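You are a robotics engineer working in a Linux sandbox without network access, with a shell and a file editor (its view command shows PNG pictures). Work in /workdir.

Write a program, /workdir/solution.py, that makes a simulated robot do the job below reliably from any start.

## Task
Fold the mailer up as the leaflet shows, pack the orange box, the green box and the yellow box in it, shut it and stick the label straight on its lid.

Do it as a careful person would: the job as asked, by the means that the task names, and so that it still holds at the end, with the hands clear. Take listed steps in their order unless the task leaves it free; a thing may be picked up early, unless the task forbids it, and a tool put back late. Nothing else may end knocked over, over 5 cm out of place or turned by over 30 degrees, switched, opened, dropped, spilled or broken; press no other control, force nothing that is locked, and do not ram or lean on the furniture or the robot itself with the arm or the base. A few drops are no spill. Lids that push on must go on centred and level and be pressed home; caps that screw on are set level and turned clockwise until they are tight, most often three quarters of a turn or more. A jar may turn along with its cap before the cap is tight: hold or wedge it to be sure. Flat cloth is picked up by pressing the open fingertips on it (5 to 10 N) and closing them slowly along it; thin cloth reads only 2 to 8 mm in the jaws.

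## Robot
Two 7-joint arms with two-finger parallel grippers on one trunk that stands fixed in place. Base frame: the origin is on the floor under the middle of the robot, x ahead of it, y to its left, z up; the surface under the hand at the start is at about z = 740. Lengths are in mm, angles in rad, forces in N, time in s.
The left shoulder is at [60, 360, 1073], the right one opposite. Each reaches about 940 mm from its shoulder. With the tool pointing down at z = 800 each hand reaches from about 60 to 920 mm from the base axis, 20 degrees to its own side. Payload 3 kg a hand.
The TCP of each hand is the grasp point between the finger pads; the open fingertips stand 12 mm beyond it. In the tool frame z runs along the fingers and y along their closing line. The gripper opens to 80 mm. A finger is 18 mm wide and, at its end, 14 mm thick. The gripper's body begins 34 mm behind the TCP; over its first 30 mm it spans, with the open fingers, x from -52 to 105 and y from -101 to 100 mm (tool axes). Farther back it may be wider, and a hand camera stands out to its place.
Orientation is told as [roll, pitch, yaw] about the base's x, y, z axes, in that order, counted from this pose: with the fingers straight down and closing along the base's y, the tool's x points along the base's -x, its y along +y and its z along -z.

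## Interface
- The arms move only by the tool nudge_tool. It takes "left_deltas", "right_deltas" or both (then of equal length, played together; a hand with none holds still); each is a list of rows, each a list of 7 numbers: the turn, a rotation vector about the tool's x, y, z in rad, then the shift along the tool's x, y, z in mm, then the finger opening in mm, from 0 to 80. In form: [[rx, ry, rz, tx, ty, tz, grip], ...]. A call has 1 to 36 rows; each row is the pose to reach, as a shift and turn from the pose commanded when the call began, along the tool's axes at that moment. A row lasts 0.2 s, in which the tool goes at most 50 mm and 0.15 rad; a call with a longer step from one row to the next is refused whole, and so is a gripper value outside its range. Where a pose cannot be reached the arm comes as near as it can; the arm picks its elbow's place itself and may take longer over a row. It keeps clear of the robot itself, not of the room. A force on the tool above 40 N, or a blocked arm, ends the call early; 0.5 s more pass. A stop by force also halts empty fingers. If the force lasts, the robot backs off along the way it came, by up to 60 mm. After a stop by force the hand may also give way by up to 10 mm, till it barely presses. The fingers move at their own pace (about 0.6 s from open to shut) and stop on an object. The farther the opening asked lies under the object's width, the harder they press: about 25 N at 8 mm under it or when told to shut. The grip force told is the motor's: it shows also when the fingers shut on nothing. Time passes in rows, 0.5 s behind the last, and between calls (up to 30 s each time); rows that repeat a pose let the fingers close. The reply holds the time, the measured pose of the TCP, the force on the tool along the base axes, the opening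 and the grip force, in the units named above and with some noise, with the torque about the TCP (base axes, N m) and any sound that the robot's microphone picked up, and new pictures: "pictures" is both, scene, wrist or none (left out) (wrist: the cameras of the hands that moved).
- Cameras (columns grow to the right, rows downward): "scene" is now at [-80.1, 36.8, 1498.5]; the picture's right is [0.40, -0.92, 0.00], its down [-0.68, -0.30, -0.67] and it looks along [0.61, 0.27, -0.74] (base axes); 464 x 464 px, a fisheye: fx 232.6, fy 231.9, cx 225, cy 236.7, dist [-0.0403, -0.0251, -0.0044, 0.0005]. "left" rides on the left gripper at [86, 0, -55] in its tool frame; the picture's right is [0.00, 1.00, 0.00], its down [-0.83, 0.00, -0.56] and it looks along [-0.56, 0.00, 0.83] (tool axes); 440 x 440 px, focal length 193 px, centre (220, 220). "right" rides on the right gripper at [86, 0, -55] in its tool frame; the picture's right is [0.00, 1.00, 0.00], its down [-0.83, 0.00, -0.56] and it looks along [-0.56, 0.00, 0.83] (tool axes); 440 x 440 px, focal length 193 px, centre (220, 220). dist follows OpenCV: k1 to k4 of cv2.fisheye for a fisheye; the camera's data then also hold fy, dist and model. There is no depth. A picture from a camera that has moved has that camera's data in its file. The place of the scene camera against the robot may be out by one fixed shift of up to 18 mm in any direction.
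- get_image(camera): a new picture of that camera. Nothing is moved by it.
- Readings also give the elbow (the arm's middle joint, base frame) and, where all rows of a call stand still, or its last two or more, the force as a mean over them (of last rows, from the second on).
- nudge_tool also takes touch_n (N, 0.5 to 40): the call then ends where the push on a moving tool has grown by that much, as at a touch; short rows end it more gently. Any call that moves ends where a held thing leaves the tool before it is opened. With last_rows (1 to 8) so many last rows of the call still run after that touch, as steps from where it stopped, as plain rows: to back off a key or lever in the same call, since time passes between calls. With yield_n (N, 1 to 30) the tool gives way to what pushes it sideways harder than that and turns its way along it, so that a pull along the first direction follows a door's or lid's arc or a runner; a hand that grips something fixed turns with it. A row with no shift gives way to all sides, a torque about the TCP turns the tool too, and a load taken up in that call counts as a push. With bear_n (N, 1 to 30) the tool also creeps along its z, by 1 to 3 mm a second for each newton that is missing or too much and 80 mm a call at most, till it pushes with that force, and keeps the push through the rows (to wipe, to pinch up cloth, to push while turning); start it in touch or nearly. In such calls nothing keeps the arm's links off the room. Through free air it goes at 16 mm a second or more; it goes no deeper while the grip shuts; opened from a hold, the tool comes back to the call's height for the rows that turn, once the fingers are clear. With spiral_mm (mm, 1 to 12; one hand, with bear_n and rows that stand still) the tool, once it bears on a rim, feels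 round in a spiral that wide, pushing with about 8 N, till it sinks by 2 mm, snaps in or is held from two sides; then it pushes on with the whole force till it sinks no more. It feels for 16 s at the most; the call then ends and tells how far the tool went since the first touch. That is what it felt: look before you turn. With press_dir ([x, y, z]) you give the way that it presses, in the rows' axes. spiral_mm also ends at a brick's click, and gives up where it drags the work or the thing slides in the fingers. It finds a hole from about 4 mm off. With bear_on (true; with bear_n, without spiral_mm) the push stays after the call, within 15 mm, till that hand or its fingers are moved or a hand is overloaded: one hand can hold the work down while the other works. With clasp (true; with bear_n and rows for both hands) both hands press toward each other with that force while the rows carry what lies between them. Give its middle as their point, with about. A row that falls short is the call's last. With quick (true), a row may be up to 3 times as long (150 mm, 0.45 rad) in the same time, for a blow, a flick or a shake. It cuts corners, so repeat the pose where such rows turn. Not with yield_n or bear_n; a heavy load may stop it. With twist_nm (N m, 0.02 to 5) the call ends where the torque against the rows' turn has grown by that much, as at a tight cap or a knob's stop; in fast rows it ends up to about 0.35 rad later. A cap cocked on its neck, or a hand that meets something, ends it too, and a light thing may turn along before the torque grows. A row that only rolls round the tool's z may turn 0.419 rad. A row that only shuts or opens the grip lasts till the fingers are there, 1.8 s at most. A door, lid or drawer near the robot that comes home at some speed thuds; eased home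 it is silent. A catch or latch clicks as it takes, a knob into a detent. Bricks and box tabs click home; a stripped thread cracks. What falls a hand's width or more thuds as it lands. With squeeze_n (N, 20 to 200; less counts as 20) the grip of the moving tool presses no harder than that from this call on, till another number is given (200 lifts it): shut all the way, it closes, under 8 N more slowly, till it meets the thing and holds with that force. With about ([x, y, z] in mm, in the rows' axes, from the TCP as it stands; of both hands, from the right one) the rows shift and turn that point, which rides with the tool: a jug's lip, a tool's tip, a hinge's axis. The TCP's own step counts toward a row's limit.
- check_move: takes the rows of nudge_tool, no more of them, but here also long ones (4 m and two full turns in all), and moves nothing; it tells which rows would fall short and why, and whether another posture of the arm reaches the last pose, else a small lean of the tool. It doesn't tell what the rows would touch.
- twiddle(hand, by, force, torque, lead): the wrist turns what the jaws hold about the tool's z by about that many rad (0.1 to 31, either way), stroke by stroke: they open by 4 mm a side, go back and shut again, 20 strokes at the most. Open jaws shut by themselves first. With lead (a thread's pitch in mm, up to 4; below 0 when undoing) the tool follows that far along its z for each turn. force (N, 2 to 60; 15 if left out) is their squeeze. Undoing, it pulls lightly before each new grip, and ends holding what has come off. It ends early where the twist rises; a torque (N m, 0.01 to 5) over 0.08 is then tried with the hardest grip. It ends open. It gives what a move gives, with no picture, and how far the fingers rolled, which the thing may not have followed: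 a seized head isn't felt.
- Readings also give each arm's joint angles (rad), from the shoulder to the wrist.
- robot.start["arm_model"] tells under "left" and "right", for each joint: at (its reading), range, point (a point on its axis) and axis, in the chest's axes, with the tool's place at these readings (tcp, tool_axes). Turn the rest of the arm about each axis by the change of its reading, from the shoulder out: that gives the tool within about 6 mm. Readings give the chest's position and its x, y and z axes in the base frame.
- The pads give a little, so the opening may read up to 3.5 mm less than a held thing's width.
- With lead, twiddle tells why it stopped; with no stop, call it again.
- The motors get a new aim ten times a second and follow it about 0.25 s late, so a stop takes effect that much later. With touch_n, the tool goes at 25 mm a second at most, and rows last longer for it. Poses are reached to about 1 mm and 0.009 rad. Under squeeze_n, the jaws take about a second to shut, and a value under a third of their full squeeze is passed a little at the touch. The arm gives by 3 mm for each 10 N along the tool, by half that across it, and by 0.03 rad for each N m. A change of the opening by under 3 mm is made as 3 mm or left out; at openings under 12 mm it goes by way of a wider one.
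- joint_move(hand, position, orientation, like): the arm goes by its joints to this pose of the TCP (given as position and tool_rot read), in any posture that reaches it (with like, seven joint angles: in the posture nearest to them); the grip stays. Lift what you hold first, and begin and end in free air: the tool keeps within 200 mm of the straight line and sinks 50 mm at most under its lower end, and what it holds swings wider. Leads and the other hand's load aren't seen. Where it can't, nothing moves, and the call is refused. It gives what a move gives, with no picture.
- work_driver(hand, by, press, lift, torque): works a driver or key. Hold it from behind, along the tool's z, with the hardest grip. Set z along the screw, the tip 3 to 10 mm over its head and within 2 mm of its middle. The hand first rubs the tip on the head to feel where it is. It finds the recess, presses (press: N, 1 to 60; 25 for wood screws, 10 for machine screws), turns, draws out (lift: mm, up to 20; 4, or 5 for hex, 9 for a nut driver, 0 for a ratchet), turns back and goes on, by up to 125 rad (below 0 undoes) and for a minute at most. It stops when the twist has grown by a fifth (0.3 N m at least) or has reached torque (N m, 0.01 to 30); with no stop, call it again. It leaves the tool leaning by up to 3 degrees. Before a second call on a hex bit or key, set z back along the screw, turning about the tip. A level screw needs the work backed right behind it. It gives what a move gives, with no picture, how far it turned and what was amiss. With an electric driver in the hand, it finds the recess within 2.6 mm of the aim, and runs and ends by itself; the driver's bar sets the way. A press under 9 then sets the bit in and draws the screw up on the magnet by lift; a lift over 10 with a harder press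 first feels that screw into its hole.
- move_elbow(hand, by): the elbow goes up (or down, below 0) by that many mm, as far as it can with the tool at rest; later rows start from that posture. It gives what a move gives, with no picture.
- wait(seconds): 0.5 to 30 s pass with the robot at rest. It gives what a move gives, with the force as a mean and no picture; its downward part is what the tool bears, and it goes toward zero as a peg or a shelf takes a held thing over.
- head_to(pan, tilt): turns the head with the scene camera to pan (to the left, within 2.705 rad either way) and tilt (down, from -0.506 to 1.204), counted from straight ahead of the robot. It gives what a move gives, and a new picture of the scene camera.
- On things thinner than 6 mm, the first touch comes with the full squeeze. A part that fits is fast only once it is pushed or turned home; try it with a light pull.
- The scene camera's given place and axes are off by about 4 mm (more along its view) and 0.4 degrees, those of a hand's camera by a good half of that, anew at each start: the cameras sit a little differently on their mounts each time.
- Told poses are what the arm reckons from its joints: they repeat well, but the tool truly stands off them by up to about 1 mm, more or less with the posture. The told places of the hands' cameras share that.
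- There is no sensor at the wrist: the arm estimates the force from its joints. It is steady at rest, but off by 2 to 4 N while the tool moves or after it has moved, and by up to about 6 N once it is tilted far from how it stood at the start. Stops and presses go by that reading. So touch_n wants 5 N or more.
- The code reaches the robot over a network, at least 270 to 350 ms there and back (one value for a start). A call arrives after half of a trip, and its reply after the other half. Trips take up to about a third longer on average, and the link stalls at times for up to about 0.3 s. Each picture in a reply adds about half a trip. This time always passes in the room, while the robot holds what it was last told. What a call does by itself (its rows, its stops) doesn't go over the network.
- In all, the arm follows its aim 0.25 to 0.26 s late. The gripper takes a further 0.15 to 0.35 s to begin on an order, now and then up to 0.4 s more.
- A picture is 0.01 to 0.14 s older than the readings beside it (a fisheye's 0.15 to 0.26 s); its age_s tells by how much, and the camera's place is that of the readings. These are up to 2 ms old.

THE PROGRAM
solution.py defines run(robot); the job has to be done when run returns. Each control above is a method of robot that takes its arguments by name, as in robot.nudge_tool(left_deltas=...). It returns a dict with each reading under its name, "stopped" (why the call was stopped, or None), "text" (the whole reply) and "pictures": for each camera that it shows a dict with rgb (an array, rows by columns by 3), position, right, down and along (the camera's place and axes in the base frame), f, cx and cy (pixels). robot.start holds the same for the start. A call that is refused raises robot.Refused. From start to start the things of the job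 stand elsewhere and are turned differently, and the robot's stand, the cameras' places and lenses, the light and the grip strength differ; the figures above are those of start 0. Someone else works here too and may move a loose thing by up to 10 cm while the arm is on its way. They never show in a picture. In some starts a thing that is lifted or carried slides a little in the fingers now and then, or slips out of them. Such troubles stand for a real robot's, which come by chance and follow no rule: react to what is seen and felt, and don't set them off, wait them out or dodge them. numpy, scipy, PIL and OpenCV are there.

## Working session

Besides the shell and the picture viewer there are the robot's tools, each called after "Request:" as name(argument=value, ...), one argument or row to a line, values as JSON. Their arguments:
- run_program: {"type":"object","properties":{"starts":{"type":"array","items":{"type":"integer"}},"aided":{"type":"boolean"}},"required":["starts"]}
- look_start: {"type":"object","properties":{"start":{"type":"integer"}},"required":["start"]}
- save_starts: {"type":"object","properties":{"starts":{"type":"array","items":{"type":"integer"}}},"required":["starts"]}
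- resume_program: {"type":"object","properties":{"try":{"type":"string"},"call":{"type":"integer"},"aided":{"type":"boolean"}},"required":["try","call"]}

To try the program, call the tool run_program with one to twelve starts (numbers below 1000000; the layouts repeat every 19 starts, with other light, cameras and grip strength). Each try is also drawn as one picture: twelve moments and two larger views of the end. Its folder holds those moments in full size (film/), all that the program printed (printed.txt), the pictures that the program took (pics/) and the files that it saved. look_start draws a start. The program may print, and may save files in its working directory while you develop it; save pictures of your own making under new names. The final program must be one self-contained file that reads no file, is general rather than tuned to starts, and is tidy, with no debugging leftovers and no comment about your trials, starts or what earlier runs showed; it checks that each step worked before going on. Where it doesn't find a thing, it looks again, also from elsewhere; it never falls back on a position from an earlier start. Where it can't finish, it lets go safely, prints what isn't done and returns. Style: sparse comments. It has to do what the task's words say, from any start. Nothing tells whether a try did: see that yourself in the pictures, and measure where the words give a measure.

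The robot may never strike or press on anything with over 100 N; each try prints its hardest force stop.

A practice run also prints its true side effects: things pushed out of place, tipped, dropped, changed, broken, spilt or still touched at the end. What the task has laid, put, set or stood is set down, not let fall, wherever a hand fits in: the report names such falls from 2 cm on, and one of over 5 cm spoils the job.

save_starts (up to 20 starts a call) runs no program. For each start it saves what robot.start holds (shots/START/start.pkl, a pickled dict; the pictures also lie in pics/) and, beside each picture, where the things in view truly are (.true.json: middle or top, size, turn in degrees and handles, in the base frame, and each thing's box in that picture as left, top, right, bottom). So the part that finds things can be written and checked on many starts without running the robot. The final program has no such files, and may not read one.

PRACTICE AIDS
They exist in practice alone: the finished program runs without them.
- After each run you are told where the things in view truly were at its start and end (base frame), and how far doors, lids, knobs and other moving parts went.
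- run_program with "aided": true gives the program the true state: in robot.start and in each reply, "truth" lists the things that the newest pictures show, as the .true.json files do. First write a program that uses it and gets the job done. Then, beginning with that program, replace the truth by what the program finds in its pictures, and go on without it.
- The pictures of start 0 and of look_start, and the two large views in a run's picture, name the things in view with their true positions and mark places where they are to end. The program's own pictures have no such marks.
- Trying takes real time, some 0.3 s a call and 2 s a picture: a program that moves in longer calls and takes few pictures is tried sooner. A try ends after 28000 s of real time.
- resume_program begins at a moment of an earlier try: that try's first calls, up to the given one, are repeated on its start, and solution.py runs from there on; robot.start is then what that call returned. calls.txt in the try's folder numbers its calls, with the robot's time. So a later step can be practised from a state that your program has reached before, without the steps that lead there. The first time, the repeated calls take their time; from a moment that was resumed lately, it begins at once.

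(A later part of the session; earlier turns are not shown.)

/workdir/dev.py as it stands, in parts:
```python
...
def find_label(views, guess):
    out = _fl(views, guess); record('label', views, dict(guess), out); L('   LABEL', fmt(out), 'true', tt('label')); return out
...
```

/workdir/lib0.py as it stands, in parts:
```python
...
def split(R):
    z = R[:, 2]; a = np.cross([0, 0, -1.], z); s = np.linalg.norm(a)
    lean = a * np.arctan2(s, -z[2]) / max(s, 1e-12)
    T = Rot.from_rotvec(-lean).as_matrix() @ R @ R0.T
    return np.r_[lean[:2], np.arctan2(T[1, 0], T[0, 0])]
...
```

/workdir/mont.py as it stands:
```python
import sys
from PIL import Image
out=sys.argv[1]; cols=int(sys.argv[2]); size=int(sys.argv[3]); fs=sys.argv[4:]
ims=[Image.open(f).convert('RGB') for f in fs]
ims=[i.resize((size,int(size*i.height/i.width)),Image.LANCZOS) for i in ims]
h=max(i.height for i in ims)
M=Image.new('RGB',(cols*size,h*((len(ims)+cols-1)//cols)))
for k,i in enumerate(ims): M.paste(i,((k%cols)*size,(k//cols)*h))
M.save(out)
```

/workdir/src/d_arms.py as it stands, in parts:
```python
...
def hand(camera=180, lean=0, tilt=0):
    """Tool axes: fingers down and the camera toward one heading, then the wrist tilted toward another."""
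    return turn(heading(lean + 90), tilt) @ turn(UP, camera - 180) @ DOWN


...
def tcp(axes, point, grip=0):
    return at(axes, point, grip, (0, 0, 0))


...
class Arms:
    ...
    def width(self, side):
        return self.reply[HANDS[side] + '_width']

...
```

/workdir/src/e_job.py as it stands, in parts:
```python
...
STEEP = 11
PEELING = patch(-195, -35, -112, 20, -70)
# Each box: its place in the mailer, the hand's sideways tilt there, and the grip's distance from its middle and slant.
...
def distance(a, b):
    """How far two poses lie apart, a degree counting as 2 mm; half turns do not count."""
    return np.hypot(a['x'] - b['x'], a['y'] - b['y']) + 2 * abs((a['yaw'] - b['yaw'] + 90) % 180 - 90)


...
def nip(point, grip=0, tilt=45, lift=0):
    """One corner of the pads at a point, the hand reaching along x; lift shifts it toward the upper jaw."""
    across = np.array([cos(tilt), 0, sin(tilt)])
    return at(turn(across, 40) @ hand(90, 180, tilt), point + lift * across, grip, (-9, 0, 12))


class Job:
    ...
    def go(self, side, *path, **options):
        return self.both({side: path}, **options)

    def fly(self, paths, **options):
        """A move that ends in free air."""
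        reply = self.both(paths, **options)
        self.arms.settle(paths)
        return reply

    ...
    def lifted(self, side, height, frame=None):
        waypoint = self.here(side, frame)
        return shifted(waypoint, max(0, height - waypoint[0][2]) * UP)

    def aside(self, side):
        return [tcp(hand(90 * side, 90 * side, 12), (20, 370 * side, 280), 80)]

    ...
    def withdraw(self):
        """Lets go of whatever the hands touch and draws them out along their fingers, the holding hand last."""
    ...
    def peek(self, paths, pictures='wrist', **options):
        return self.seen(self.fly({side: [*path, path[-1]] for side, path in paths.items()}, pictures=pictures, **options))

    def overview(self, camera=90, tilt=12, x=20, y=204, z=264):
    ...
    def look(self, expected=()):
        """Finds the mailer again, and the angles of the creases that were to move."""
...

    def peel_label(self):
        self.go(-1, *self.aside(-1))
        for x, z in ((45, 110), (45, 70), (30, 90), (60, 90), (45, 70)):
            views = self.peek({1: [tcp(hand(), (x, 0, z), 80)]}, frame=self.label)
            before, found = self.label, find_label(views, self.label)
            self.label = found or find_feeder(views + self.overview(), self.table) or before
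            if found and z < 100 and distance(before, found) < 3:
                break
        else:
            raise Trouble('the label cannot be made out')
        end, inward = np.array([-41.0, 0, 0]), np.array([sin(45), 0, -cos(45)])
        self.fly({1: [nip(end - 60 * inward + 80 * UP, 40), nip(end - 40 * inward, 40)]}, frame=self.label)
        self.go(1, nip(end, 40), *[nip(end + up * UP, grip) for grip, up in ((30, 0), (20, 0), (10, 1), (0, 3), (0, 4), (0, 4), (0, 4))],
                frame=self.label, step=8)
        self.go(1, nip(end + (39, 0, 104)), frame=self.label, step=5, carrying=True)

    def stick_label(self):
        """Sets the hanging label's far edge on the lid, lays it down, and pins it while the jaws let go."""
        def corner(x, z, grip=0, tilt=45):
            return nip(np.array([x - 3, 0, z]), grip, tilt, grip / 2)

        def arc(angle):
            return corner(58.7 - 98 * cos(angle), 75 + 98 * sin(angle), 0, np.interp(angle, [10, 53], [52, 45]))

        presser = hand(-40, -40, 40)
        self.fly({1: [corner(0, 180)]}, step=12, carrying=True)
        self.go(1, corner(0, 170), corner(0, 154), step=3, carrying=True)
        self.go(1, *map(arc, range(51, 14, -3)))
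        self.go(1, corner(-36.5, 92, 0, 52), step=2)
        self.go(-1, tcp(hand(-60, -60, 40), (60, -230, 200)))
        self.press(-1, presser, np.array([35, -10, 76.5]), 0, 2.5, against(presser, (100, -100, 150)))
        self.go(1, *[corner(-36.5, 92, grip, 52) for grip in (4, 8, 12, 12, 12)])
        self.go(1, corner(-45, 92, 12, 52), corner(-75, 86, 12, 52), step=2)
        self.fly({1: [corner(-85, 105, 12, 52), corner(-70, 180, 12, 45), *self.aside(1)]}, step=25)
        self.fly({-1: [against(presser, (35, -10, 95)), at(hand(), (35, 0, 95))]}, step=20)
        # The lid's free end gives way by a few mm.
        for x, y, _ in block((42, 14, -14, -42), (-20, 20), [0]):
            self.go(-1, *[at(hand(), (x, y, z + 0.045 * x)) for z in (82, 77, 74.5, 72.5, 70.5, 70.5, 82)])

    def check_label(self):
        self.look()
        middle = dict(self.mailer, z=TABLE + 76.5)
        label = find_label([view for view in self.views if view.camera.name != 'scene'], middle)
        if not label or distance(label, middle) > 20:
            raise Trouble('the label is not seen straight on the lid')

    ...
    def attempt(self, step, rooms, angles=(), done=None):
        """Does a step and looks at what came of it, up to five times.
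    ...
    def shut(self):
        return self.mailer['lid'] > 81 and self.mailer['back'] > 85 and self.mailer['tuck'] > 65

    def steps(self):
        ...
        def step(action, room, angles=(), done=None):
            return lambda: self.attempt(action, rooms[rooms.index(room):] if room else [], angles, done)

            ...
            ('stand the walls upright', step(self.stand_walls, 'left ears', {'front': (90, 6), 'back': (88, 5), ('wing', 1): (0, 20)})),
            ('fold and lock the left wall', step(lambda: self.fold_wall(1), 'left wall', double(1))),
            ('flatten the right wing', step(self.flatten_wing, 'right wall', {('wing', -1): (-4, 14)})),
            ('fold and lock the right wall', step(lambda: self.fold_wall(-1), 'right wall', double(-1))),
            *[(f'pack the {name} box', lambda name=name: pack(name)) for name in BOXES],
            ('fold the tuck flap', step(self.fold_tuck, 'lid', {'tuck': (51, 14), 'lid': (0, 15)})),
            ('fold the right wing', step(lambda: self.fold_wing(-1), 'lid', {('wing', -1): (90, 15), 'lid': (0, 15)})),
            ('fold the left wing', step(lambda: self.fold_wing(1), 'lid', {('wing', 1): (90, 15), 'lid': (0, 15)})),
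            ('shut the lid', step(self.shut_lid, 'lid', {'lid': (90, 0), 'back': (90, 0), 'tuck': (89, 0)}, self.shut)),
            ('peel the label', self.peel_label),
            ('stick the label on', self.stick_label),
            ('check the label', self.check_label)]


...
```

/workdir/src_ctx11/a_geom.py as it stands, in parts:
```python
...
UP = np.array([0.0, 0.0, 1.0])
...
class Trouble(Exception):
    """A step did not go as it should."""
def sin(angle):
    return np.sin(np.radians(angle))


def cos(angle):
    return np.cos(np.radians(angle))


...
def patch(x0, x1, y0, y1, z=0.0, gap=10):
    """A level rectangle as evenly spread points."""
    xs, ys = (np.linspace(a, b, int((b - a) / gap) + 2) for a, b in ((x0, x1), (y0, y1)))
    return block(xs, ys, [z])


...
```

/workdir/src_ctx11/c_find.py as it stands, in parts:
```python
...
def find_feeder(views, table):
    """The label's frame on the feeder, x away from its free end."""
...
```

Request:
resume_program(
  try="105_start39",
  call=258,
  aided=true,
)

```text
start 39: the program ran to its end; ended at 1014 s after 31 calls; force stops 0; side effects: none; picture: runs/108_start39/film.png
truly, at the start (base frame, mm): mailer middle [483.0, 99.0, 741.0], turned -61.0 degrees; orange box middle [537.0, -299.0, 756.0], turned -84.0 degrees; mailer inside top [486.0, 101.0, 743.0], turned -61.0 degrees; green box middle [621.0, -295.0, 756.0], turned -91.0 degrees; yellow box middle [705.0, -290.0, 756.0], turned -85.0 degrees; label middle [591.0, 443.0, 815.0], turned -96.0 degrees; mailer left back ear middle [507.0, 254.0, 741.0], turned to 0.0 degrees (shut 90.0, open 0.0); mailer left outer wall middle [417.0, 217.0, 741.0], turned to 0.0 degrees (shut 90.0, open 0.0); mailer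 back wall middle [568.0, 147.0, 741.0], turned to -0.0 degrees (shut 90.0, open 0.0); mailer left wall top middle [397.0, 252.0, 741.0], turned to 0.0 degrees (shut 90.0, open 0.0); mailer left lid wing middle [597.0, 294.0, 741.0], turned to 0.0 degrees (shut 90.0, open 0.0); mailer left inner wall middle [378.0, 286.0, 741.0], turned to 0.0 degrees (shut 90.0, open 0.0); mailer right inner wall middle [588.0, -87.0, 741.0], turned to 0.0 degrees (shut 90.0, open 0.0); service kit board middle [622.0, -295.0, 744.0], turned -87.0 degrees; mailer lid middle [652.0, 195.0, 741.0], turned to -0.0 degrees (shut 90.0, open 0.0); mailer left front ear middle [339.0, 159.0, 741.0], turned to -0.0 degrees (shut 90.0, open 0.0)
truly, at the end (base frame, mm): label middle [462.0, 57.0, 814.0], turned -81.0 degrees; service kit board middle [622.0, -295.0, 744.0], turned -87.0 degrees; label feeder middle [617.0, 440.0, 777.0], turned -96.0 degrees; mailer left wall top middle [450.0, 150.0, 815.0], turned to 78.8 degrees (shut 90.0, open 0.0); mailer right wall top middle [479.0, -38.0, 815.0], turned to 87.7 degrees (shut 90.0, open 0.0); mailer left outer wall middle [449.0, 153.0, 778.0], turned to 89.7 degrees (shut 90.0, open 0.0); mailer right outer wall middle [480.0, -42.0, 778.0], turned to 89.6 degrees (shut 90.0, open 0.0); mailer left inner wall middle [451.0, 146.0, 780.0], turned to 100.5 degrees (shut 90.0, open 0.0); mailer left lid wing middle [453.0, 142.0, 785.0], turned to 90.1 degrees (shut 90.0, open 0.0); mailer right inner wall middle [479.0, -35.0, 779.0], turned to 91.8 degrees (shut 90.0, open 0.0); mailer lid middle [465.0, 56.0, 812.0], turned to 91.5 degrees (shut 90.0, open 0.0); mailer back wall middle [525.0, 65.0, 778.0], turned to 90.7 degrees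 (shut 90.0, open 0.0); mailer front wall middle [403.0, 46.0, 778.0], turned to 89.4 degrees (shut 90.0, open 0.0)
truly, parts that move: mailer left back ear turns from 90 (shut) to 0 (open) degrees: 0 at the start, 0 to 0 on the way, 0 at the end; mailer left outer wall turns from 90 (shut) to 0 (open) degrees: 0 at the start, 0 to 89.7 on the way, 89.7 at the end; mailer back wall turns from 90 (shut) to 0 (open) degrees: -0 at the start, -0 to 91 on the way, 90.7 at the end; mailer left wall top turns from 90 (shut) to 0 (open) degrees: 0 at the start, 0 to 78.9 on the way, 78.8 at the end; mailer left lid wing turns from 90 (shut) to 0 (open) degrees: 0 at the start, 0 to 90.2 on the way, 90.1 at the end; mailer left inner wall turns from 90 (shut) to 0 (open) degrees: 0 at the start, 0 to 100.5 on the way, 100.5 at the end; mailer right inner wall turns from 90 (shut) to 0 (open) degrees: 0 at the start, 0 to 91.8 on the way, 91.8 at the end; mailer lid turns from 90 (shut) to 0 (open) degrees: -0 at the start, -0 to 91.5 on the way, 91.5 at the end
0.4 [578.3, 443.6, 930.4] {'name': 'label', 'centre': [613.0, 442.0, 885.0], 'size': [76.0, 114.0, 0.0], 'yaw': -96.0, 'tilt': 55, 'foot_top_z': [840.0, 930.0]}
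0.4 [447.1, 51.6, 930.4] {'name': 'label', 'centre': [480.0, 59.0, 885.0], 'size': [76.0, 114.0, 0.0], 'yaw': -81.0, 'tilt': 56, 'foot_top_z': [839.0, 930.0]}
```

```bash
cd /workdir && ls runs/108_start39/pics/*.png; cat runs/108_start39/log.txt | cut -c1-170; python3 mont.py v/a.png 3 440 $(ls runs/108_start39/pics/*.png | tail -9 | head -6)
```

```text
runs/108_start39/pics/310_right.png
runs/108_start39/pics/310_scene.png
runs/108_start39/pics/311_scene.png
runs/108_start39/pics/312_left.png
runs/108_start39/pics/313_right.png
runs/108_start39/pics/314_left.png
runs/108_start39/pics/314_scene.png
runs/108_start39/pics/315_left.png
runs/108_start39/pics/315_right.png
runs/108_start39/pics/315_scene.png
runs/108_start39/pics/337_left.png
runs/108_start39/pics/337_right.png
runs/108_start39/pics/337_scene.png
259 t=932 run:1542  r[1] e=-0.1,0.2,0.1 w=79.5 
260 t=939 run:1550  l[17] e=-0.1,0.1,0.3 w=0.4 
261 t=947 run:1551  l[36] e=-0.5,0.6,-0.2 w=0.4 r[36] e=-0.4,0.6,0.3 w=79.5 
262 t=949 stick_label:1319  l[1] e=-0.5,0.6,-0.2 w=0.4 
263 t=952 stick_label:1320  l[10] e=0.7,-0.5,-0.1 w=0.4 
264 t=955 stick_label:1321  l[13] e=0.4,0.1,0.1 w=0.4 
265 t=957 stick_label:1322  l[5] e=0.5,-0.3,-0.3 w=0.4 
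266 t=959 stick_label:1323  r[6] e=-0.2,0.3,0.6 w=0.0 
267 t=962 press:732  r[8] e=-0.2,0.3,0.3 w=0.0 
268 t=963 press:733  r[4] e=-0.1,0.1,1.2 w=0.0 rF=2,1,5 
269 t=964 press:735  r[1] e=-0.1,0.2,1.8 w=0.0 rF=0,1,7 
270 t=966 stick_label:1325  l[5] e=0.5,-0.7,0.1 w=12.4 lF=-5,1,0 rF=1,1,7 
271 t=971 stick_label:1326  l[21] e=0.2,-1.1,0.1 w=12.4 rF=1,1,7 
272 t=976 stick_label:1327  l[21] e=-0.3,-0.5,0.7 w=80.0 rF=1,-0,7 
273 t=982 stick_label:1328  r[22] e=-0.5,-0.5,0.0 w=0.0 
274 t=984 stick_label:1331  r[7] e=0.5,0.7,-0.5 w=0.0 
275 t=986 stick_label:1331  r[7] e=-0.4,0.5,-0.9 w=0.0 
276 t=988 stick_label:1331  r[8] e=-0.1,0.6,-0.0 w=0.0 
277 t=991 stick_label:1331  r[7] e=0.5,0.2,-0.5 w=0.0 
278 t=993 stick_label:1331  r[8] e=0.3,-0.0,-0.6 w=0.0 
279 t=996 stick_label:1331  r[7] e=0.4,0.2,0.7 w=0.0 
280 t=999 stick_label:1331  r[8] e=0.0,0.3,0.3 w=0.0 
281 t=1002 stick_label:1331  r[7] e=0.0,0.6,-0.6 w=0.0 
282 t=1006 overview:788  l[15] e=1.7,0.4,-0.8 w=80.0 r[15] e=0.3,1.4,0.8 w=79.9 
283 t=1008 overview:791  l[4] e=-0.0,-0.2,0.6 w=80.0 
284 t=1010 unwind:572  lq=0.4,-0.6,-0.6,2.7,-0.2,0.9,-1.5 
285 t=1012 overview:791  r[4] e=-0.8,-0.4,1.1 w=79.9 
286 t=1014 unwind:572  rq=0.3,-0.1,-0.3,2.3,0.2,1.0,-1.8 
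   SEEN (465.5,53.8,8.7) true None tilt None ov=0.69 F=90/89 B=90/91 lid=89/92 tuck=89/? lFE=90/? lBE=90/? lW=90/90 lO=90/90 lT=88/79 lI=92/100 rFE=90/? rBE=90/? rW=90/90
   LABEL (461.2,61.6,6.4) true ([462.0, 57.0, 814.0], -81.0, 2)
```

View /workdir/v/a.png

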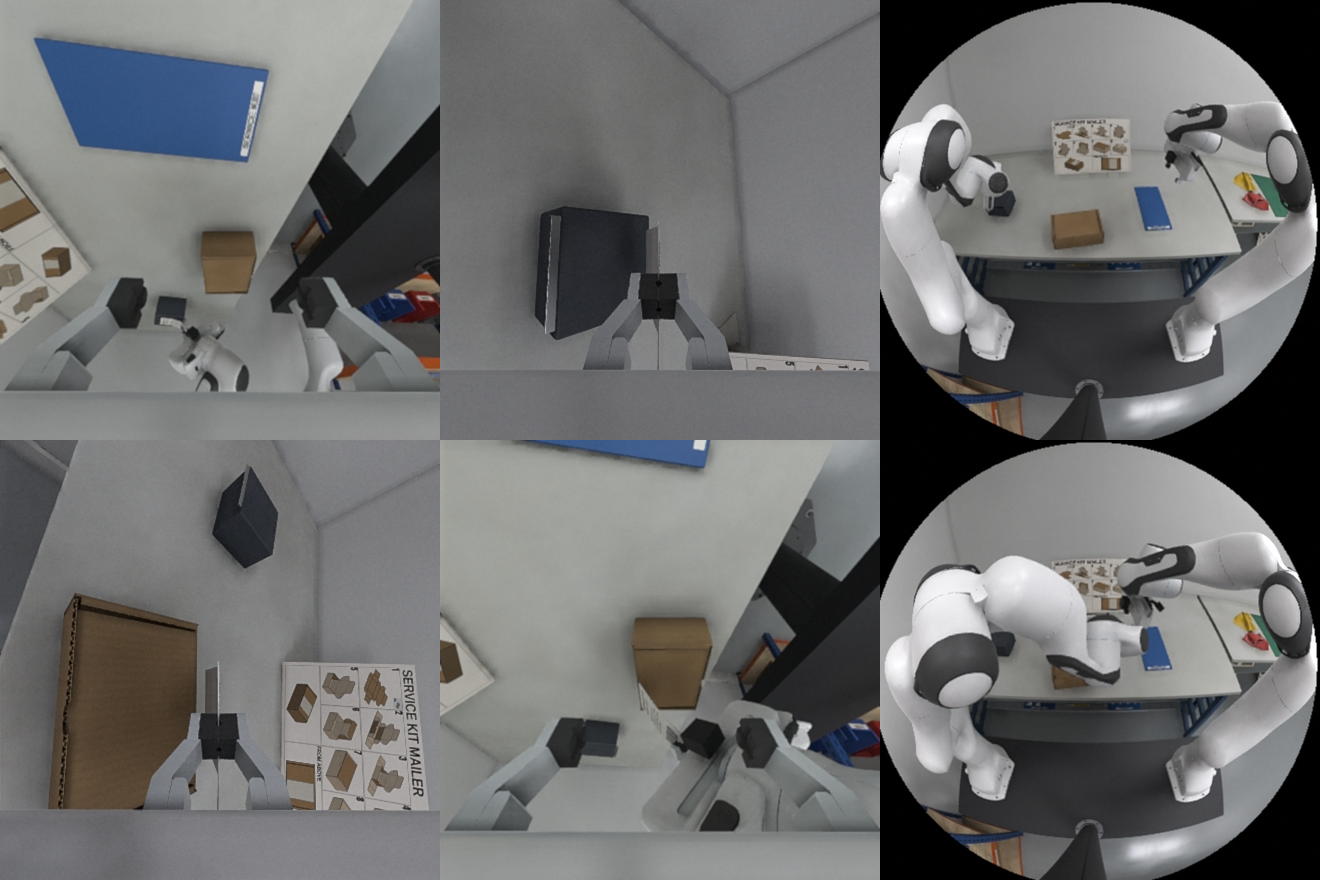

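```bash
cd /workdir && for r in runs/104_start*; do echo -n "$r: empty "; grep -E "square_up|raise_front" $r/log.txt | grep -o "l\[[0-9]*\] e=[^ ]* w=0\.[0-9]*" | grep -o "w=.*" | sort | uniq -c | tr '\n' ' '; echo -n " label "; sed -n '/^== 18/,/^== 20/p' $r/log.txt | grep -o "l\[[0-9]*\] e=[^ ]* w=0\.[0-9]*" | grep -o "w=.*" | tr '\n' ' '; echo; done; for r in runs/104_start*; do echo $r; sed -n '/^== 17/,$p' $r/log.txt | grep -E "SEEN" | cut -c1-100; done; grep -c unwind runs/104_start*/log.txt
```

```text
runs/104_start19: empty       5 w=0.0  label w=0.3 w=0.3 w=0.3 w=0.3 w=0.3 
runs/104_start23: empty       5 w=0.0  label w=0.4 w=0.4 w=0.4 w=0.4 w=0.4 
runs/104_start24: empty       5 w=0.0  label w=0.3 w=0.3 w=0.3 w=0.3 w=0.3 
runs/104_start26: empty      11 w=0.0  label w=0.3 w=0.3 w=0.3 w=0.3 w=0.3 
runs/104_start27: empty      11 w=0.0  label w=0.4 w=0.4 w=0.4 w=0.4 w=0.4 
runs/104_start28: empty      11 w=0.0  label w=0.3 w=0.3 w=0.3 w=0.3 w=0.3 w=0.3 
runs/104_start29: empty       5 w=0.0  label w=0.4 w=0.4 w=0.4 w=0.4 w=0.4 
runs/104_start34: empty      11 w=0.0  label w=0.3 w=0.3 w=0.3 w=0.3 w=0.3 
runs/104_start35: empty       5 w=0.0  label w=0.3 w=0.3 w=0.3 w=0.3 w=0.3 
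runs/104_start36: empty       5 w=0.0  label w=0.2 w=0.2 w=0.2 w=0.2 w=0.2 
runs/104_start37: empty      11 w=0.0  label w=0.3 w=0.3 w=0.3 w=0.3 w=0.3 
runs/104_start19
   SEEN (479.6,74.1,3.8) true None tilt None ov=0.96 F=90/89 B=91/91 lid=86/91 tuck=83/? lFE=85/? lB
   SEEN (480.9,74.3,3.3) true None tilt None ov=0.71 F=90/89 B=91/91 lid=86/92 tuck=83/? lFE=85/? lB
runs/104_start23
   SEEN (430.6,33.3,0.9) true None tilt None ov=0.96 F=90/89 B=91/91 lid=86/91 tuck=85/? lFE=85/? lB
   SEEN (430.6,35.5,1.2) true None tilt None ov=0.72 F=90/89 B=91/91 lid=86/92 tuck=84/? lFE=85/? lB
runs/104_start24
   SEEN (420.6,54.9,3.7) true None tilt None ov=0.96 F=90/89 B=91/91 lid=86/91 tuck=84/? lFE=84/? lB
   SEEN (421.5,56.6,3.8) true None tilt None ov=0.72 F=90/89 B=91/91 lid=86/92 tuck=84/? lFE=84/? lB
runs/104_start26
   SEEN (486.3,-86.1,3.0) true None tilt None ov=0.94 F=90/89 B=91/91 lid=86/91 tuck=83/? lFE=85/? l
   SEEN (484.9,-85.1,2.7) true None tilt None ov=0.70 F=90/89 B=91/91 lid=86/92 tuck=83/? lFE=85/? l
runs/104_start27
   SEEN (480.9,-49.9,9.2) true None tilt None ov=0.95 F=91/89 B=91/91 lid=87/91 tuck=85/? lFE=85/? l
   SEEN (483.3,-49.5,9.1) true None tilt None ov=0.70 F=90/89 B=91/91 lid=87/92 tuck=83/? lFE=85/? l
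runs/104_start28
   SEEN (411.7,-49.8,4.0) true None tilt None ov=0.95 F=90/89 B=91/91 lid=86/91 tuck=85/? lFE=86/? l
   SEEN (411.1,-50.6,4.8) true None tilt None ov=0.70 F=90/89 B=91/91 lid=86/92 tuck=85/? lFE=86/? l
runs/104_start29
   SEEN (486.3,108.4,2.3) true None tilt None ov=0.94 F=90/89 B=91/91 lid=86/91 tuck=82/? lFE=87/? l
   SEEN (489.1,109.8,1.9) true None tilt None ov=0.69 F=90/89 B=91/91 lid=86/92 tuck=81/? lFE=86/? l
runs/104_start34
   SEEN (481.6,-30.2,6.7) true None tilt None ov=0.96 F=90/89 B=92/91 lid=85/91 tuck=85/? lFE=85/? l
   SEEN (481.7,-29.2,6.5) true None tilt None ov=0.71 F=90/89 B=91/91 lid=86/92 tuck=84/? lFE=86/? l
runs/104_start35
   SEEN (454.0,76.6,2.8) true None tilt None ov=0.95 F=91/89 B=91/91 lid=87/91 tuck=84/? lFE=85/? lB
   SEEN (455.9,78.5,2.7) true None tilt None ov=0.70 F=90/89 B=91/91 lid=87/92 tuck=83/? lFE=84/? lB
runs/104_start36
   SEEN (418.3,61.8,0.9) true None tilt None ov=0.96 F=90/89 B=92/91 lid=86/91 tuck=86/? lFE=84/? lB
   SEEN (419.4,63.0,0.4) true None tilt None ov=0.71 F=90/89 B=91/91 lid=86/92 tuck=84/? lFE=85/? lB
runs/104_start37
   SEEN (445.9,-107.1,3.6) true None tilt None ov=0.96 F=90/89 B=91/91 lid=86/91 tuck=84/? lFE=85/? 
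   SEEN (446.4,-106.4,2.8) true None tilt None ov=0.72 F=90/89 B=91/91 lid=86/92 tuck=83/? lFE=86/? 
runs/104_start19/log.txt:3
runs/104_start23/log.txt:5
runs/104_start24/log.txt:4
runs/104_start26/log.txt:3
runs/104_start27/log.txt:2
runs/104_start28/log.txt:4
runs/104_start29/log.txt:3
runs/104_start34/log.txt:5
runs/104_start35/log.txt:5
runs/104_start36/log.txt:4
runs/104_start37/log.txt:5
```

```bash
cd /workdir && for r in runs/104_start*; do echo $r $(sed -n '/^== 16/,/^== 17/p' $r/log.txt | grep SEEN | tail -1 | grep -oE "(lid|tuck|lW|rW)=[^ ]*") '|' $(sed -n '/^== 17/,/^== 18/p' $r/log.txt | grep -E "shut_lid" | tail -3 | head -2| grep -oE "e=[^ ]*|lF=[^ ]*") '|' $(sed -n '/^== 17/,/^== 18/p' $r/log.txt | grep SEEN | tail -1 | grep -oE " (lid|B|F)=[^ ]*"); done; sed -n '/^== 15/,/^== 18/p' runs/104_start19/log.txt | cut -c1-200
```

```text
runs/104_start19 tuck=47/49 lW=89/90 rW=93/90 | e=0.2,-0.9,0.3 e=0.2,-0.6,0.1 | F=90/89 B=91/91 lid=86/91
runs/104_start23 tuck=47/49 lW=89/90 rW=93/90 | e=0.2,0.2,0.3 e=0.1,0.2,0.5 | F=90/89 B=91/91 lid=86/91
runs/104_start24 tuck=47/49 lW=90/90 rW=88/90 | e=0.5,-0.2,0.6 e=0.3,-0.2,0.2 | F=90/89 B=91/91 lid=86/91
runs/104_start26 tuck=47/49 lW=92/91 rW=94/92 | e=-0.6,0.4,0.7 e=-0.8,0.7,1.2 | F=90/89 B=91/91 lid=86/91
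runs/104_start27 tuck=47/49 lW=92/89 rW=94/91 | e=0.9,-0.1,0.6 e=0.4,0.1,0.9 | F=91/89 B=91/91 lid=87/91
runs/104_start28 tuck=47/49 lW=85/87 rW=94/91 | e=1.5,0.5,2.0 lF=1,1,7 e=0.2,0.4,0.5 lF=-5,2,2 | F=90/89 B=91/91 lid=86/91
runs/104_start29 tuck=47/49 lW=90/90 rW=93/91 | e=0.2,0.7,1.4 e=-0.6,0.5,1.1 | F=90/89 B=91/91 lid=86/91
runs/104_start34 tuck=47/49 lW=89/89 rW=94/90 | e=0.5,0.0,1.5 e=-0.3,0.8,0.8 | F=90/89 B=92/91 lid=85/91
runs/104_start35 tuck=48/49 lW=91/90 rW=90/90 | e=0.3,0.4,1.2 e=0.1,0.1,0.6 | F=91/89 B=91/91 lid=87/91
runs/104_start36 tuck=47/49 lW=87/91 rW=93/89 | e=0.8,-0.1,-0.1 e=1.0,0.5,0.5 | F=90/89 B=92/91 lid=86/91
runs/104_start37 tuck=47/49 lW=89/90 rW=94/90 | e=-0.8,-0.7,0.6 e=-1.2,-0.2,1.2 | F=90/89 B=91/91 lid=86/91
== 15 fold the right wing call 220
   ROOM lid now 22 best (485.3,0.0,0.0) 22
221 t=811 press:732  l[29] e=-0.2,0.1,-0.1 w=0.0 lF=5,-4,6 
222 t=813 press:733  l[7] e=0.7,-0.6,5.4 w=0.0 lF=3,-5,20 
223 t=814 press:735  l[2] e=0.8,-0.8,7.4 w=0.0 lF=-1,-4,27 
224 t=821 fold_wing:1260  lF=3,-4,26 r[29] e=-1.1,0.6,0.6 w=60.1 rF=2,-6,-1 
225 t=824 fold_wing:1261  lF=4,-3,26 r[12] e=0.1,-0.2,0.5 w=59.8 rF=3,-7,-2 
226 t=827 fold_wing:1262  lF=4,-5,26 r[10] e=0.5,-0.3,0.2 w=21.1 rF=2,-7,-1 
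227 t=832 fold_wing:1263  lF=4,-5,26 rF=2,-6,-1 
228 t=836 fold_wing:1264  lF=4,-4,27 r[15] e=0.9,0.3,0.6 w=59.5 
229 t=838 let_go:753  l[5] e=0.4,-0.8,0.2 w=0.0 lF=5,-3,4 rF=1,-5,-1 
230 t=845 overview:788  l[29] e=0.2,0.4,0.4 w=80.0 r[29] e=0.1,0.4,-0.4 w=79.7 
   SEEN (485.7,71.6,0.0) true (486.0,72.0,0.0) tilt 0 ov=0.88 F=92/? B=89/90 tuck=47/49 lFE=86/? lBE=84/? lO=90/90 lT=63/87 lI=104/? rFE=87/? rBE=85/90 rW=93/90 rO=92/90 rT=58/80 rI=106/99 cpu 0.9
== 16 fold the left wing call 230
   ROOM lid now 22 best (485.3,0.0,0.0) 22
231 t=853 press:732  r[29] e=0.4,-0.2,0.1 w=0.0 rF=2,-5,-2 
232 t=856 press:733  r[7] e=1.0,1.0,6.3 w=0.0 rF=1,-4,15 
233 t=857 press:735  r[2] e=1.0,1.0,8.8 w=0.0 rF=-2,-6,25 
234 t=864 fold_wing:1260  l[29] e=-0.1,-0.6,0.2 w=59.8 lF=6,-3,5 rF=-1,-5,24 
235 t=867 fold_wing:1261  l[12] e=-0.2,1.1,-0.5 w=59.8 lF=5,-2,4 rF=-2,-7,25 
236 t=870 fold_wing:1262  l[10] e=-0.6,0.6,-0.4 w=21.1 lF=5,-4,5 rF=-1,-7,26 
237 t=875 fold_wing:1263  lF=5,-5,5 rF=-0,-6,24 
238 t=879 fold_wing:1264  l[15] e=0.4,-0.4,-1.1 w=60.1 lF=4,-4,5 rF=-0,-6,25 
239 t=881 let_go:753  lF=6,-4,5 r[5] e=-0.5,0.6,-0.2 w=0.0 
240 t=888 overview:788  l[29] e=0.7,0.5,0.2 w=80.0 r[29] e=0.9,-0.7,0.4 w=80.0 
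   SEEN (486.2,70.5,-0.0) true (487.0,72.0,0.0) tilt 0 ov=0.89 F=92/? B=90/? tuck=47/49 lFE=86/? lBE=84/? lW=89/90 lO=90/90 lT=63/87 lI=104/93 rFE=88/? rBE=86/? rW=93/90 rO=92/90 rT=58/80 rI=106/99 cp
== 17 shut the lid call 240
   ROOM lid now 22 best (485.3,0.0,0.0) 22
241 t=891 shut_lid:1281  l[2] e=-0.5,0.4,-0.6 w=60.1 
242 t=898 press:732  r[29] e=-0.1,0.1,-0.5 w=0.0 
243 t=900 press:733  r[7] e=0.4,0.5,6.1 w=0.0 rF=-1,-5,14 
244 t=902 press:735  r[2] e=0.4,0.5,8.6 w=0.0 rF=-3,-6,24 
245 t=904 shut_lid:1283  l[7] e=-1.1,1.2,1.0 w=60.1 rF=-3,-6,24 
246 t=910 shut_lid:1284  l[21] e=0.2,-0.7,0.8 w=46.2 lF=1,-1,5 rF=-2,-6,23 
247 t=915 shut_lid:1285  l[19] e=0.1,-1.2,2.9 w=68.5 g=2 lF=-0,-2,8 rF=-1,-6,23 
248 t=917 shut_lid:1286  l[7] e=0.1,-1.1,2.9 w=80.0 lF=-3,2,11 rF=-1,-6,23 
249 t=922 shut_lid:1287  l[21] e=0.2,-0.9,0.3 w=80.0 rF=1,-5,22 
250 t=926 shut_lid:1288  l[13] e=0.2,-0.6,0.1 w=79.7 rF=1,-5,22 
251 t=929 shut_lid:1289  l[10] e=-0.1,-1.8,-1.1 w=80.0 rF=1,-6,22 
252 t=931 let_go:753  r[5] e=-0.7,0.8,0.5 w=0.0 
253 t=938 overview:788  l[28] e=0.1,0.8,0.5 w=80.0 r[28] e=0.4,-0.2,0.1 w=80.0 
   SEEN (479.6,74.1,3.8) true None tilt None ov=0.96 F=90/89 B=91/91 lid=86/91 tuck=83/? lFE=85/? lBE=84/? lW=89/90 lO=90/90 lT=62/86 lI=104/93 rFE=87/? rBE=87/? rW=93/90 rO=93/90 rT=58/80 rI=106/99 c
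== 18 peel the label call 253
```

```bash
cd /workdir && cat br.sh; cat > jumps.py <<'E'
import re,glob,sys,numpy as np
for f in sorted(sum((glob.glob(f'runs/{p}*/log.txt') for p in sys.argv[1:]),[])):
    last=None; step=''; moved=False
    for l in open(f):
        if l.startswith('=='): step=l.strip()[3:30]
        if re.search(r' (drag|square_up):\d+ ',l) and 'l[' in l+'' or ' drag:' in l: 
            if ' drag:' in l or 'r[' in l: moved=moved or ' drag:' in l
        m=re.search(r'SEEN \(([-\d.]+),([-\d.]+),([-\d.]+)\)',l)
        if m:
            p=np.array(list(map(float,m.groups())))
            if last is not None and not moved and not step.startswith('1 lay'):
                d=p-last
                if np.hypot(*d[:2])>12 or abs(d[2])>5: print(f.split('/')[1],step,d.round(1))
            last=p; moved=False
E
python3 jumps.py 09 10 | tail -50
```

```text
#!/bin/bash
# brief report of runs: ./br.sh 095
for d in /workdir/runs/$1*; do echo "### $(basename $d) $(tail -1 $d/log.txt | cut -c1-100)"; awk '/^==/{h=$0; n=0} /WITHDRAW|REFUSED|STOP.*(limit|thud|block)|NOT SEEN.*\(250|SWING.* [3-9]0|PACKED.*False|reach/{if(h){print h; h=""}; print} /overview/{} ' $d/log.txt | sed 's/stopped in row/row/; s/the force on the tool passed its limit at/F/; s/(the readin.*//; s/attempt:[0-9]* //g; s/ go:[0-9]*//; s/ both:[0-9]* move:[0-9]*//; s/<lambda>:[0-9]* //' | cut -c1-${2:-170}; done
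092_start1 4 raise the back wall call  [-17.2   2.9  -4.9]
092_start1 4 raise the back wall call  [-13.2   2.6  -4. ]
092_start1 4 raise the back wall call  [-14.4   2.5  -4.4]
092_start1 4 raise the back wall call  [-15.2   3.4  -4.6]
092_start12 4 raise the back wall call  [-27.   -9.5  13.7]
092_start12 8 fold and lock the left wa [  3.8 -28.8   0.9]
092_start12 8 fold and lock the left wa [  2.8 -26.5   1.1]
092_start2 4 raise the back wall call  [-19.1   3.4  -5.4]
092_start2 4 raise the back wall call  [-16.3   2.2  -4.7]
092_start2 4 raise the back wall call  [-16.3   3.4  -5.1]
092_start3 4 raise the back wall call  [-16.7   3.9  -5.1]
092_start3 4 raise the back wall call  [-15.3   2.3  -4.7]
092_start3 4 raise the back wall call  [-13.8   1.8  -4. ]
092_start3 4 raise the back wall call  [-13.3   1.8  -4.2]
093_start1 17 shut the lid call 248 [-10.6   4.4   5.6]
093_start3 13 pack the yellow box call [ 5.000e+00  1.218e+02 -1.000e-01]
093_start3 17 shut the lid call 271 [-16.2   5.5   8.5]
093_start4 17 shut the lid call 259 [-17.3   6.9   9.3]
094_start3 13 pack the yellow box call [ 12.9 121.   -5.3]
095_start14 17 shut the lid call 253 [-8.6  3.4  5.1]
095_start3 17 shut the lid call 253 [-19.    7.8  10.2]
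104_start27 17 shut the lid call 235 [-16.1   6.4   8.7]
104_start34 17 shut the lid call 239 [-11.5   1.6   6.1]
```

```bash
cd /workdir && python3 - <<'E'
p='src/e_job.py'; s=open(p).read()
old=s[s.index("    def peel_label(self):"):s.index("        def corner(x, z, grip=0, tilt=45):")]
new='''    def holds_label(self):
        return 0.1 < self.arms.width(1) < 2

    def spot_label(self):
        """Looks at the label on the feeder until it has stayed put."""
        self.fly({1: [self.lifted(1, 170)], -1: self.aside(-1)})
        for x, z in ((45, 110), (45, 70), (30, 90), (60, 90), (45, 70)):
            views = self.peek({1: [tcp(hand(), (x, 0, z), 80)]}, frame=self.label)
            before, found = self.label, find_label(views, self.label)
            self.label = found or find_feeder(views + self.overview(), self.table) or before
            if found and z < 100 and distance(before, found) < 3:
                return
        raise Trouble('the label cannot be made out')

    def peel_label(self):
        """Pinches the label's free end and lifts it off the feeder."""
        end, inward = np.array([-41.0, 0, 0]), np.array([sin(45), 0, -cos(45)])
        closing = [nip(end + up * UP, grip) for grip, up in ((40, 0), (30, 0), (20, 0), (10, 1), (0, 3), (0, 4), (0, 4), (0, 4))]
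        for _ in range(4):
            try:
                if not self.holds_label():
                    self.spot_label()
                    self.fly({1: [nip(end - 60 * inward + 80 * UP, 40), nip(end - 40 * inward, 40)]}, frame=self.label)
                    self.go(1, *closing, frame=self.label, step=8)
                self.go(1, nip(end + (39, 0, 104)), frame=self.label, step=5)
                if self.holds_label():
                    return
            except Trouble:
                if not self.holds_label():
                    self.withdraw()
        raise Trouble('the label does not come off the feeder')

    def stick_label(self):
        """Sets the hanging label's far edge on the lid, lays it down, and pins it while the jaws let go."""
'''
s=s.replace(old,new)
s=s.replace('''        self.fly({1: [corner(0, 180)]}, step=12, carrying=True)
        self.go(1, corner(0, 170), corner(0, 154), step=3, carrying=True)
''','''        self.fly({1: [corner(0, 180)]}, step=12)
        if not self.holds_label():
            raise Trouble('the label has left the jaws')
        self.go(1, corner(0, 170), corner(0, 154), step=3)
''')
s=s.replace('''    def check_label(self):
        self.look()
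        middle''','''    def check_parcel(self):
        self.look()
        if not self.shut():
            self.attempt(self.shut_lid, [], SHUT, self.shut)
        middle''')
s=s.replace("step(self.shut_lid, 'lid', {'lid': (90, 0), 'back': (90, 0), 'tuck': (89, 0)}, self.shut)","step(self.shut_lid, 'lid', SHUT, self.shut)")
s=s.replace("('check the label', self.check_label)","('check the parcel', self.check_parcel)")
s=s.replace("PEELING = patch(","SHUT = {'lid': (90, 0), 'back': (90, 0), 'tuck': (89, 0)}\nPEELING = patch(")
s=s.replace("self.mailer['lid'] > 81 and","self.mailer['lid'] > 82 and")
open(p,'w').write(s)
E
python3 build.py && python3 mock2.py 0 | tail -3
```

```text
223 fold the left wing rfing+/rT:-4.6 rfing-/rT:-4.6
224 fold the left wing rfing+/rO:-6.1 rfing-/rO:-6.1 rfing+/rT:-5.3 rfing-/rT:-5.3
233 shut the lid rfing+/rT:-4.6 rfing-/rT:-4.6
Traceback (most recent call last):
  File "/workdir/mock2.py", line 53, in <module>
    r.tag=n; f()
             ~^^
  File "<string>", line 1325, in peel_label
sol.Trouble: the label does not come off the feeder
```

Request:
run_program(
  starts=[39,40,41,42,49,57,58,59,60,61,62,63],
  aided=true,
)

```text
start 39: the program ran to its end; ended at 1000 s after 284 calls; force stops 0; side effects: none; picture: runs/109_start39/film.png
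truly, at the start (base frame, mm): mailer middle [483.0, 99.0, 741.0], turned -61.0 degrees; orange box middle [537.0, -299.0, 756.0], turned -84.0 degrees; mailer inside top [486.0, 101.0, 743.0], turned -61.0 degrees; green box middle [621.0, -295.0, 756.0], turned -91.0 degrees; yellow box middle [705.0, -290.0, 756.0], turned -85.0 degrees; label middle [591.0, 443.0, 815.0], turned -96.0 degrees; mailer left back ear middle [507.0, 254.0, 741.0], turned to 0.0 degrees (shut 90.0, open 0.0); mailer left outer wall middle [417.0, 217.0, 741.0], turned to 0.0 degrees (shut 90.0, open 0.0); mailer back wall middle [568.0, 147.0, 741.0], turned to -0.0 degrees (shut 90.0, open 0.0); mailer left wall top middle [397.0, 252.0, 741.0], turned to 0.0 degrees (shut 90.0, open 0.0); mailer left lid wing middle [597.0, 294.0, 741.0], turned to 0.0 degrees (shut 90.0, open 0.0); mailer left inner wall middle [378.0, 286.0, 741.0], turned to 0.0 degrees (shut 90.0, open 0.0); mailer right inner wall middle [588.0, -87.0, 741.0], turned to 0.0 degrees (shut 90.0, open 0.0); service kit board middle [622.0, -295.0, 744.0], turned -87.0 degrees; mailer lid middle [652.0, 195.0, 741.0], turned to -0.0 degrees (shut 90.0, open 0.0); mailer left front ear middle [339.0, 159.0, 741.0], turned to -0.0 degrees (shut 90.0, open 0.0)
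truly, at the end (base frame, mm): label middle [462.0, 58.0, 814.0], turned -82.0 degrees; service kit board middle [622.0, -295.0, 744.0], turned -87.0 degrees; label feeder middle [617.0, 440.0, 777.0], turned -96.0 degrees; mailer left wall top middle [450.0, 152.0, 814.0], turned to 91.0 degrees (shut 90.0, open 0.0); mailer right wall top middle [477.0, -36.0, 815.0], turned to 79.8 degrees (shut 90.0, open 0.0); mailer left outer wall middle [450.0, 156.0, 778.0], turned to 89.6 degrees (shut 90.0, open 0.0); mailer right outer wall middle [477.0, -39.0, 778.0], turned to 89.7 degrees (shut 90.0, open 0.0); mailer left lid wing middle [453.0, 144.0, 785.0], turned to 90.1 degrees (shut 90.0, open 0.0); mailer left inner wall middle [451.0, 149.0, 778.0], turned to 88.5 degrees (shut 90.0, open 0.0); mailer right inner wall middle [476.0, -32.0, 780.0], turned to 99.5 degrees (shut 90.0, open 0.0); mailer lid middle [464.0, 58.0, 812.0], turned to 91.5 degrees (shut 90.0, open 0.0); mailer back wall middle [524.0, 67.0, 778.0], turned to 90.7 degrees (shut 90.0, open 0.0); mailer front wall middle [402.0, 49.0, 778.0], turned to 89.4 degrees (shut 90.0, open 0.0)
truly, parts that move: mailer left back ear turns from 90 (shut) to 0 (open) degrees: 0 at the start, -18.5 to 148.1 on the way, 90 at the end; mailer left outer wall turns from 90 (shut) to 0 (open) degrees: 0 at the start, -0.4 to 90.5 on the way, 89.6 at the end; mailer back wall turns from 90 (shut) to 0 (open) degrees: -0 at the start, -0 to 144.2 on the way, 90.7 at the end; mailer left wall top turns from 90 (shut) to 0 (open) degrees: 0 at the start, -0.9 to 94.9 on the way, 91 at the end; mailer left lid wing turns from 90 (shut) to 0 (open) degrees: 0 at the start, -1.4 to 155.8 on the way, 90.1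 at the end; mailer left inner wall turns from 90 (shut) to 0 (open) degrees: 0 at the start, 0 to 133.7 on the way, 88.5 at the end; mailer right inner wall turns from 90 (shut) to 0 (open) degrees: 0 at the start, 0 to 130.9 on the way, 99.5 at the end; mailer lid turns from 90 (shut) to 0 (open) degrees: -0 at the start, -3.4 to 91.5 on the way, 91.5 at the end
done

start 40: the program ran to its end; ended at 1095 s after 311 calls; force stops 0; side effects: none; picture: runs/109_start40/film.png
truly, at the start (base frame, mm): mailer middle [455.0, -37.0, 741.0], turned -91.0 degrees; orange box middle [673.0, -384.0, 756.0], turned 88.0 degrees; mailer inside top [459.0, -37.0, 743.0], turned -91.0 degrees; green box middle [590.0, -376.0, 756.0], turned 81.0 degrees; yellow box middle [506.0, -368.0, 756.0], turned 87.0 degrees; label middle [618.0, 248.0, 815.0], turned -61.0 degrees; service kit board middle [589.0, -376.0, 744.0], turned 85.0 degrees; mailer left front ear middle [360.0, 87.0, 741.0], turned to -0.0 degrees (shut 90.0, open 0.0); mailer left outer wall middle [457.0, 98.0, 741.0], turned to 0.0 degrees (shut 90.0, open 0.0); mailer front wall middle [357.0, -36.0, 741.0], turned to 0.0 degrees (shut 90.0, open 0.0); mailer left wall top middle [458.0, 138.0, 741.0], turned to 0.0 degrees (shut 90.0, open 0.0); mailer left inner wall middle [458.0, 177.0, 741.0], turned to 0.0 degrees (shut 90.0, open 0.0); mailer right inner wall middle [452.0, -251.0, 741.0], turned to 0.0 degrees (shut 90.0, open 0.0); mailer left back ear middle [554.0, 84.0, 741.0], turned to 0.0 degrees (shut 90.0, open 0.0); mailer back wall middle [553.0, -39.0, 741.0], turned to -0.0 degrees (shut 90.0, open 0.0); mailer right wall top middle [453.0, -212.0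, 741.0], turned to 0.0 degrees (shut 90.0, open 0.0)
truly, at the end (base frame, mm): label middle [486.0, -63.0, 814.0], turned -89.0 degrees; label feeder middle [641.0, 260.0, 777.0], turned -61.0 degrees; service kit board middle [589.0, -377.0, 744.0], turned 85.0 degrees; mailer left wall top middle [486.0, 32.0, 814.0], turned to 90.9 degrees (shut 90.0, open 0.0); mailer right wall top middle [489.0, -158.0, 815.0], turned to 83.5 degrees (shut 90.0, open 0.0); mailer left outer wall middle [486.0, 35.0, 778.0], turned to 89.6 degrees (shut 90.0, open 0.0); mailer right outer wall middle [489.0, -162.0, 778.0], turned to 89.7 degrees (shut 90.0, open 0.0); mailer left lid wing middle [487.0, 23.0, 785.0], turned to 91.9 degrees (shut 90.0, open 0.0); mailer left inner wall middle [486.0, 28.0, 778.0], turned to 88.5 degrees (shut 90.0, open 0.0); mailer right inner wall middle [489.0, -154.0, 779.0], turned to 95.9 degrees (shut 90.0, open 0.0); mailer lid middle [488.0, -63.0, 812.0], turned to 91.5 degrees (shut 90.0, open 0.0); mailer back wall middle [548.0, -62.0, 778.0], turned to 90.7 degrees (shut 90.0, open 0.0); mailer front wall middle [425.0, -64.0, 778.0], turned to 89.4 degrees (shut 90.0, open 0.0)
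truly, parts that move: mailer left front ear turns from 90 (shut) to 0 (open) degrees: -0 at the start, -37.9 to 150.1 on the way, 89.6 at the end; mailer left outer wall turns from 90 (shut) to 0 (open) degrees: 0 at the start, 0 to 90.4 on the way, 89.6 at the end; mailer front wall turns from 90 (shut) to 0 (open) degrees: 0 at the start, 0 to 150.8 on the way, 89.4 at the end; mailer left wall top turns from 90 (shut) to 0 (open) degrees: 0 at the start, -1.1 to 94.9 on the way, 90.9 at the end; mailer left inner wall turns from 90 (shut) to 0 (open) degrees: 0 at the start, 0 to 133.6 on the way, 88.5 at the end; mailer right inner wall turns from 90 (shut) to 0 (open) degrees: 0 at the start, 0 to 136.1 on the way, 95.9 at the end; mailer left back ear turns from 90 (shut) to 0 (open) degrees: 0 at the start, -19.6 to 142.6 on the way, 89.5 at the end; mailer back wall turns from 90 (shut) to 0 (open) degrees: -0 at the start, -0 to 144.6 on the way, 90.7 at the end
done

start 41: the program ran to its end; ended at 1057 s after 299 calls; force stops 0; side effects: none; picture: runs/109_start41/film.png
truly, at the start (base frame, mm): mailer middle [415.0, 44.0, 741.0], turned -103.0 degrees; orange box middle [535.0, -328.0, 756.0], turned 80.0 degrees; mailer inside top [419.0, 43.0, 743.0], turned -103.0 degrees; green box middle [453.0, -309.0, 756.0], turned 73.0 degrees; yellow box middle [371.0, -290.0, 756.0], turned 79.0 degrees; label middle [548.0, 419.0, 815.0], turned -97.0 degrees; label feeder middle [574.0, 416.0, 777.0], turned -97.0 degrees; mailer left lid wing middle [631.0, 112.0, 741.0], turned to 0.0 degrees (shut 90.0, open 0.0); mailer left back ear middle [537.0, 142.0, 741.0], turned to 0.0 degrees (shut 90.0, open 0.0); mailer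 left inner wall middle [463.0, 252.0, 741.0], turned to 0.0 degrees (shut 90.0, open 0.0); mailer left wall top middle [455.0, 214.0, 741.0], turned to 0.0 degrees (shut 90.0, open 0.0); service kit board middle [452.0, -309.0, 744.0], turned 77.0 degrees; mailer left outer wall middle [446.0, 175.0, 741.0], turned to 0.0 degrees (shut 90.0, open 0.0); mailer lid middle [605.0, 0.0, 741.0], turned to -0.0 degrees (shut 90.0, open 0.0); mailer back wall middle [511.0, 22.0, 741.0], turned to -0.0 degrees (shut 90.0, open 0.0); mailer leaflet middle [945.0, 116.0, 873.0], turned -81.0 degrees
truly, at the end (base frame, mm): label middle [487.0, 63.0, 814.0], turned -86.0 degrees; mailer left wall top middle [482.0, 158.0, 814.0], turned to 91.8 degrees (shut 90.0, open 0.0); mailer left lid wing middle [484.0, 150.0, 785.0], turned to 90.5 degrees (shut 90.0, open 0.0); mailer left outer wall middle [481.0, 161.0, 778.0], turned to 89.6 degrees (shut 90.0, open 0.0); mailer left inner wall middle [482.0, 154.0, 778.0], turned to 87.7 degrees (shut 90.0, open 0.0); mailer lid middle [489.0, 63.0, 812.0], turned to 91.5 degrees (shut 90.0, open 0.0); label feeder middle [574.0, 416.0, 777.0], turned -97.0 degrees; service kit board middle [452.0, -309.0, 744.0], turned 77.0 degrees; mailer back wall middle [549.0, 67.0, 778.0], turned to 90.7 degrees (shut 90.0, open 0.0); mailer front wall middle [427.0, 59.0, 778.0], turned to 89.4 degrees (shut 90.0, open 0.0); mailer right wall top middle [495.0, -32.0, 815.0], turned to 81.4 degrees (shut 90.0, open 0.0); mailer right outer wall middle [495.0, -35.0, 778.0], turned to 89.7 degrees (shut 90.0, open 0.0); mailer right inner wall middle [495.0, -28.0, 780.0], turned to 98.0 degrees (shut 90.0, open 0.0)
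truly, parts that move: mailer left lid wing turns from 90 (shut) to 0 (open) degrees: 0 at the start, -1.4 to 155.5 on the way, 90.5 at the end; mailer left back ear turns from 90 (shut) to 0 (open) degrees: 0 at the start, -17.9 to 145.2 on the way, 89.6 at the end; mailer left inner wall turns from 90 (shut) to 0 (open) degrees: 0 at the start, 0 to 127.1 on the way, 87.7 at the end; mailer left wall top turns from 90 (shut) to 0 (open) degrees: 0 at the start, -0.9 to 94.9 on the way, 91.8 at the end; mailer left outer wall turns from 90 (shut) to 0 (open) degrees: 0 at the start, -1.1 to 90.4 on the way, 89.6 at the end; mailer lid turns from 90 (shut) to 0 (open) degrees: -0 at the start, -2.7 to 91.5 on the way, 91.5 at the end; mailer back wall turns from 90 (shut) to 0 (open) degrees: -0 at the start, -0 to 144 on the way, 90.7 at the end; mailer right lid wing turns from 90 (shut) to 0 (open) degrees: 0 at the start, -3.2 to 156.6 on the way, 89.2 at the end
done

start 42: the program ran to its end; ended at 1015 s after 295 calls; force stops 0; side effects: none; picture: runs/109_start42/film.png
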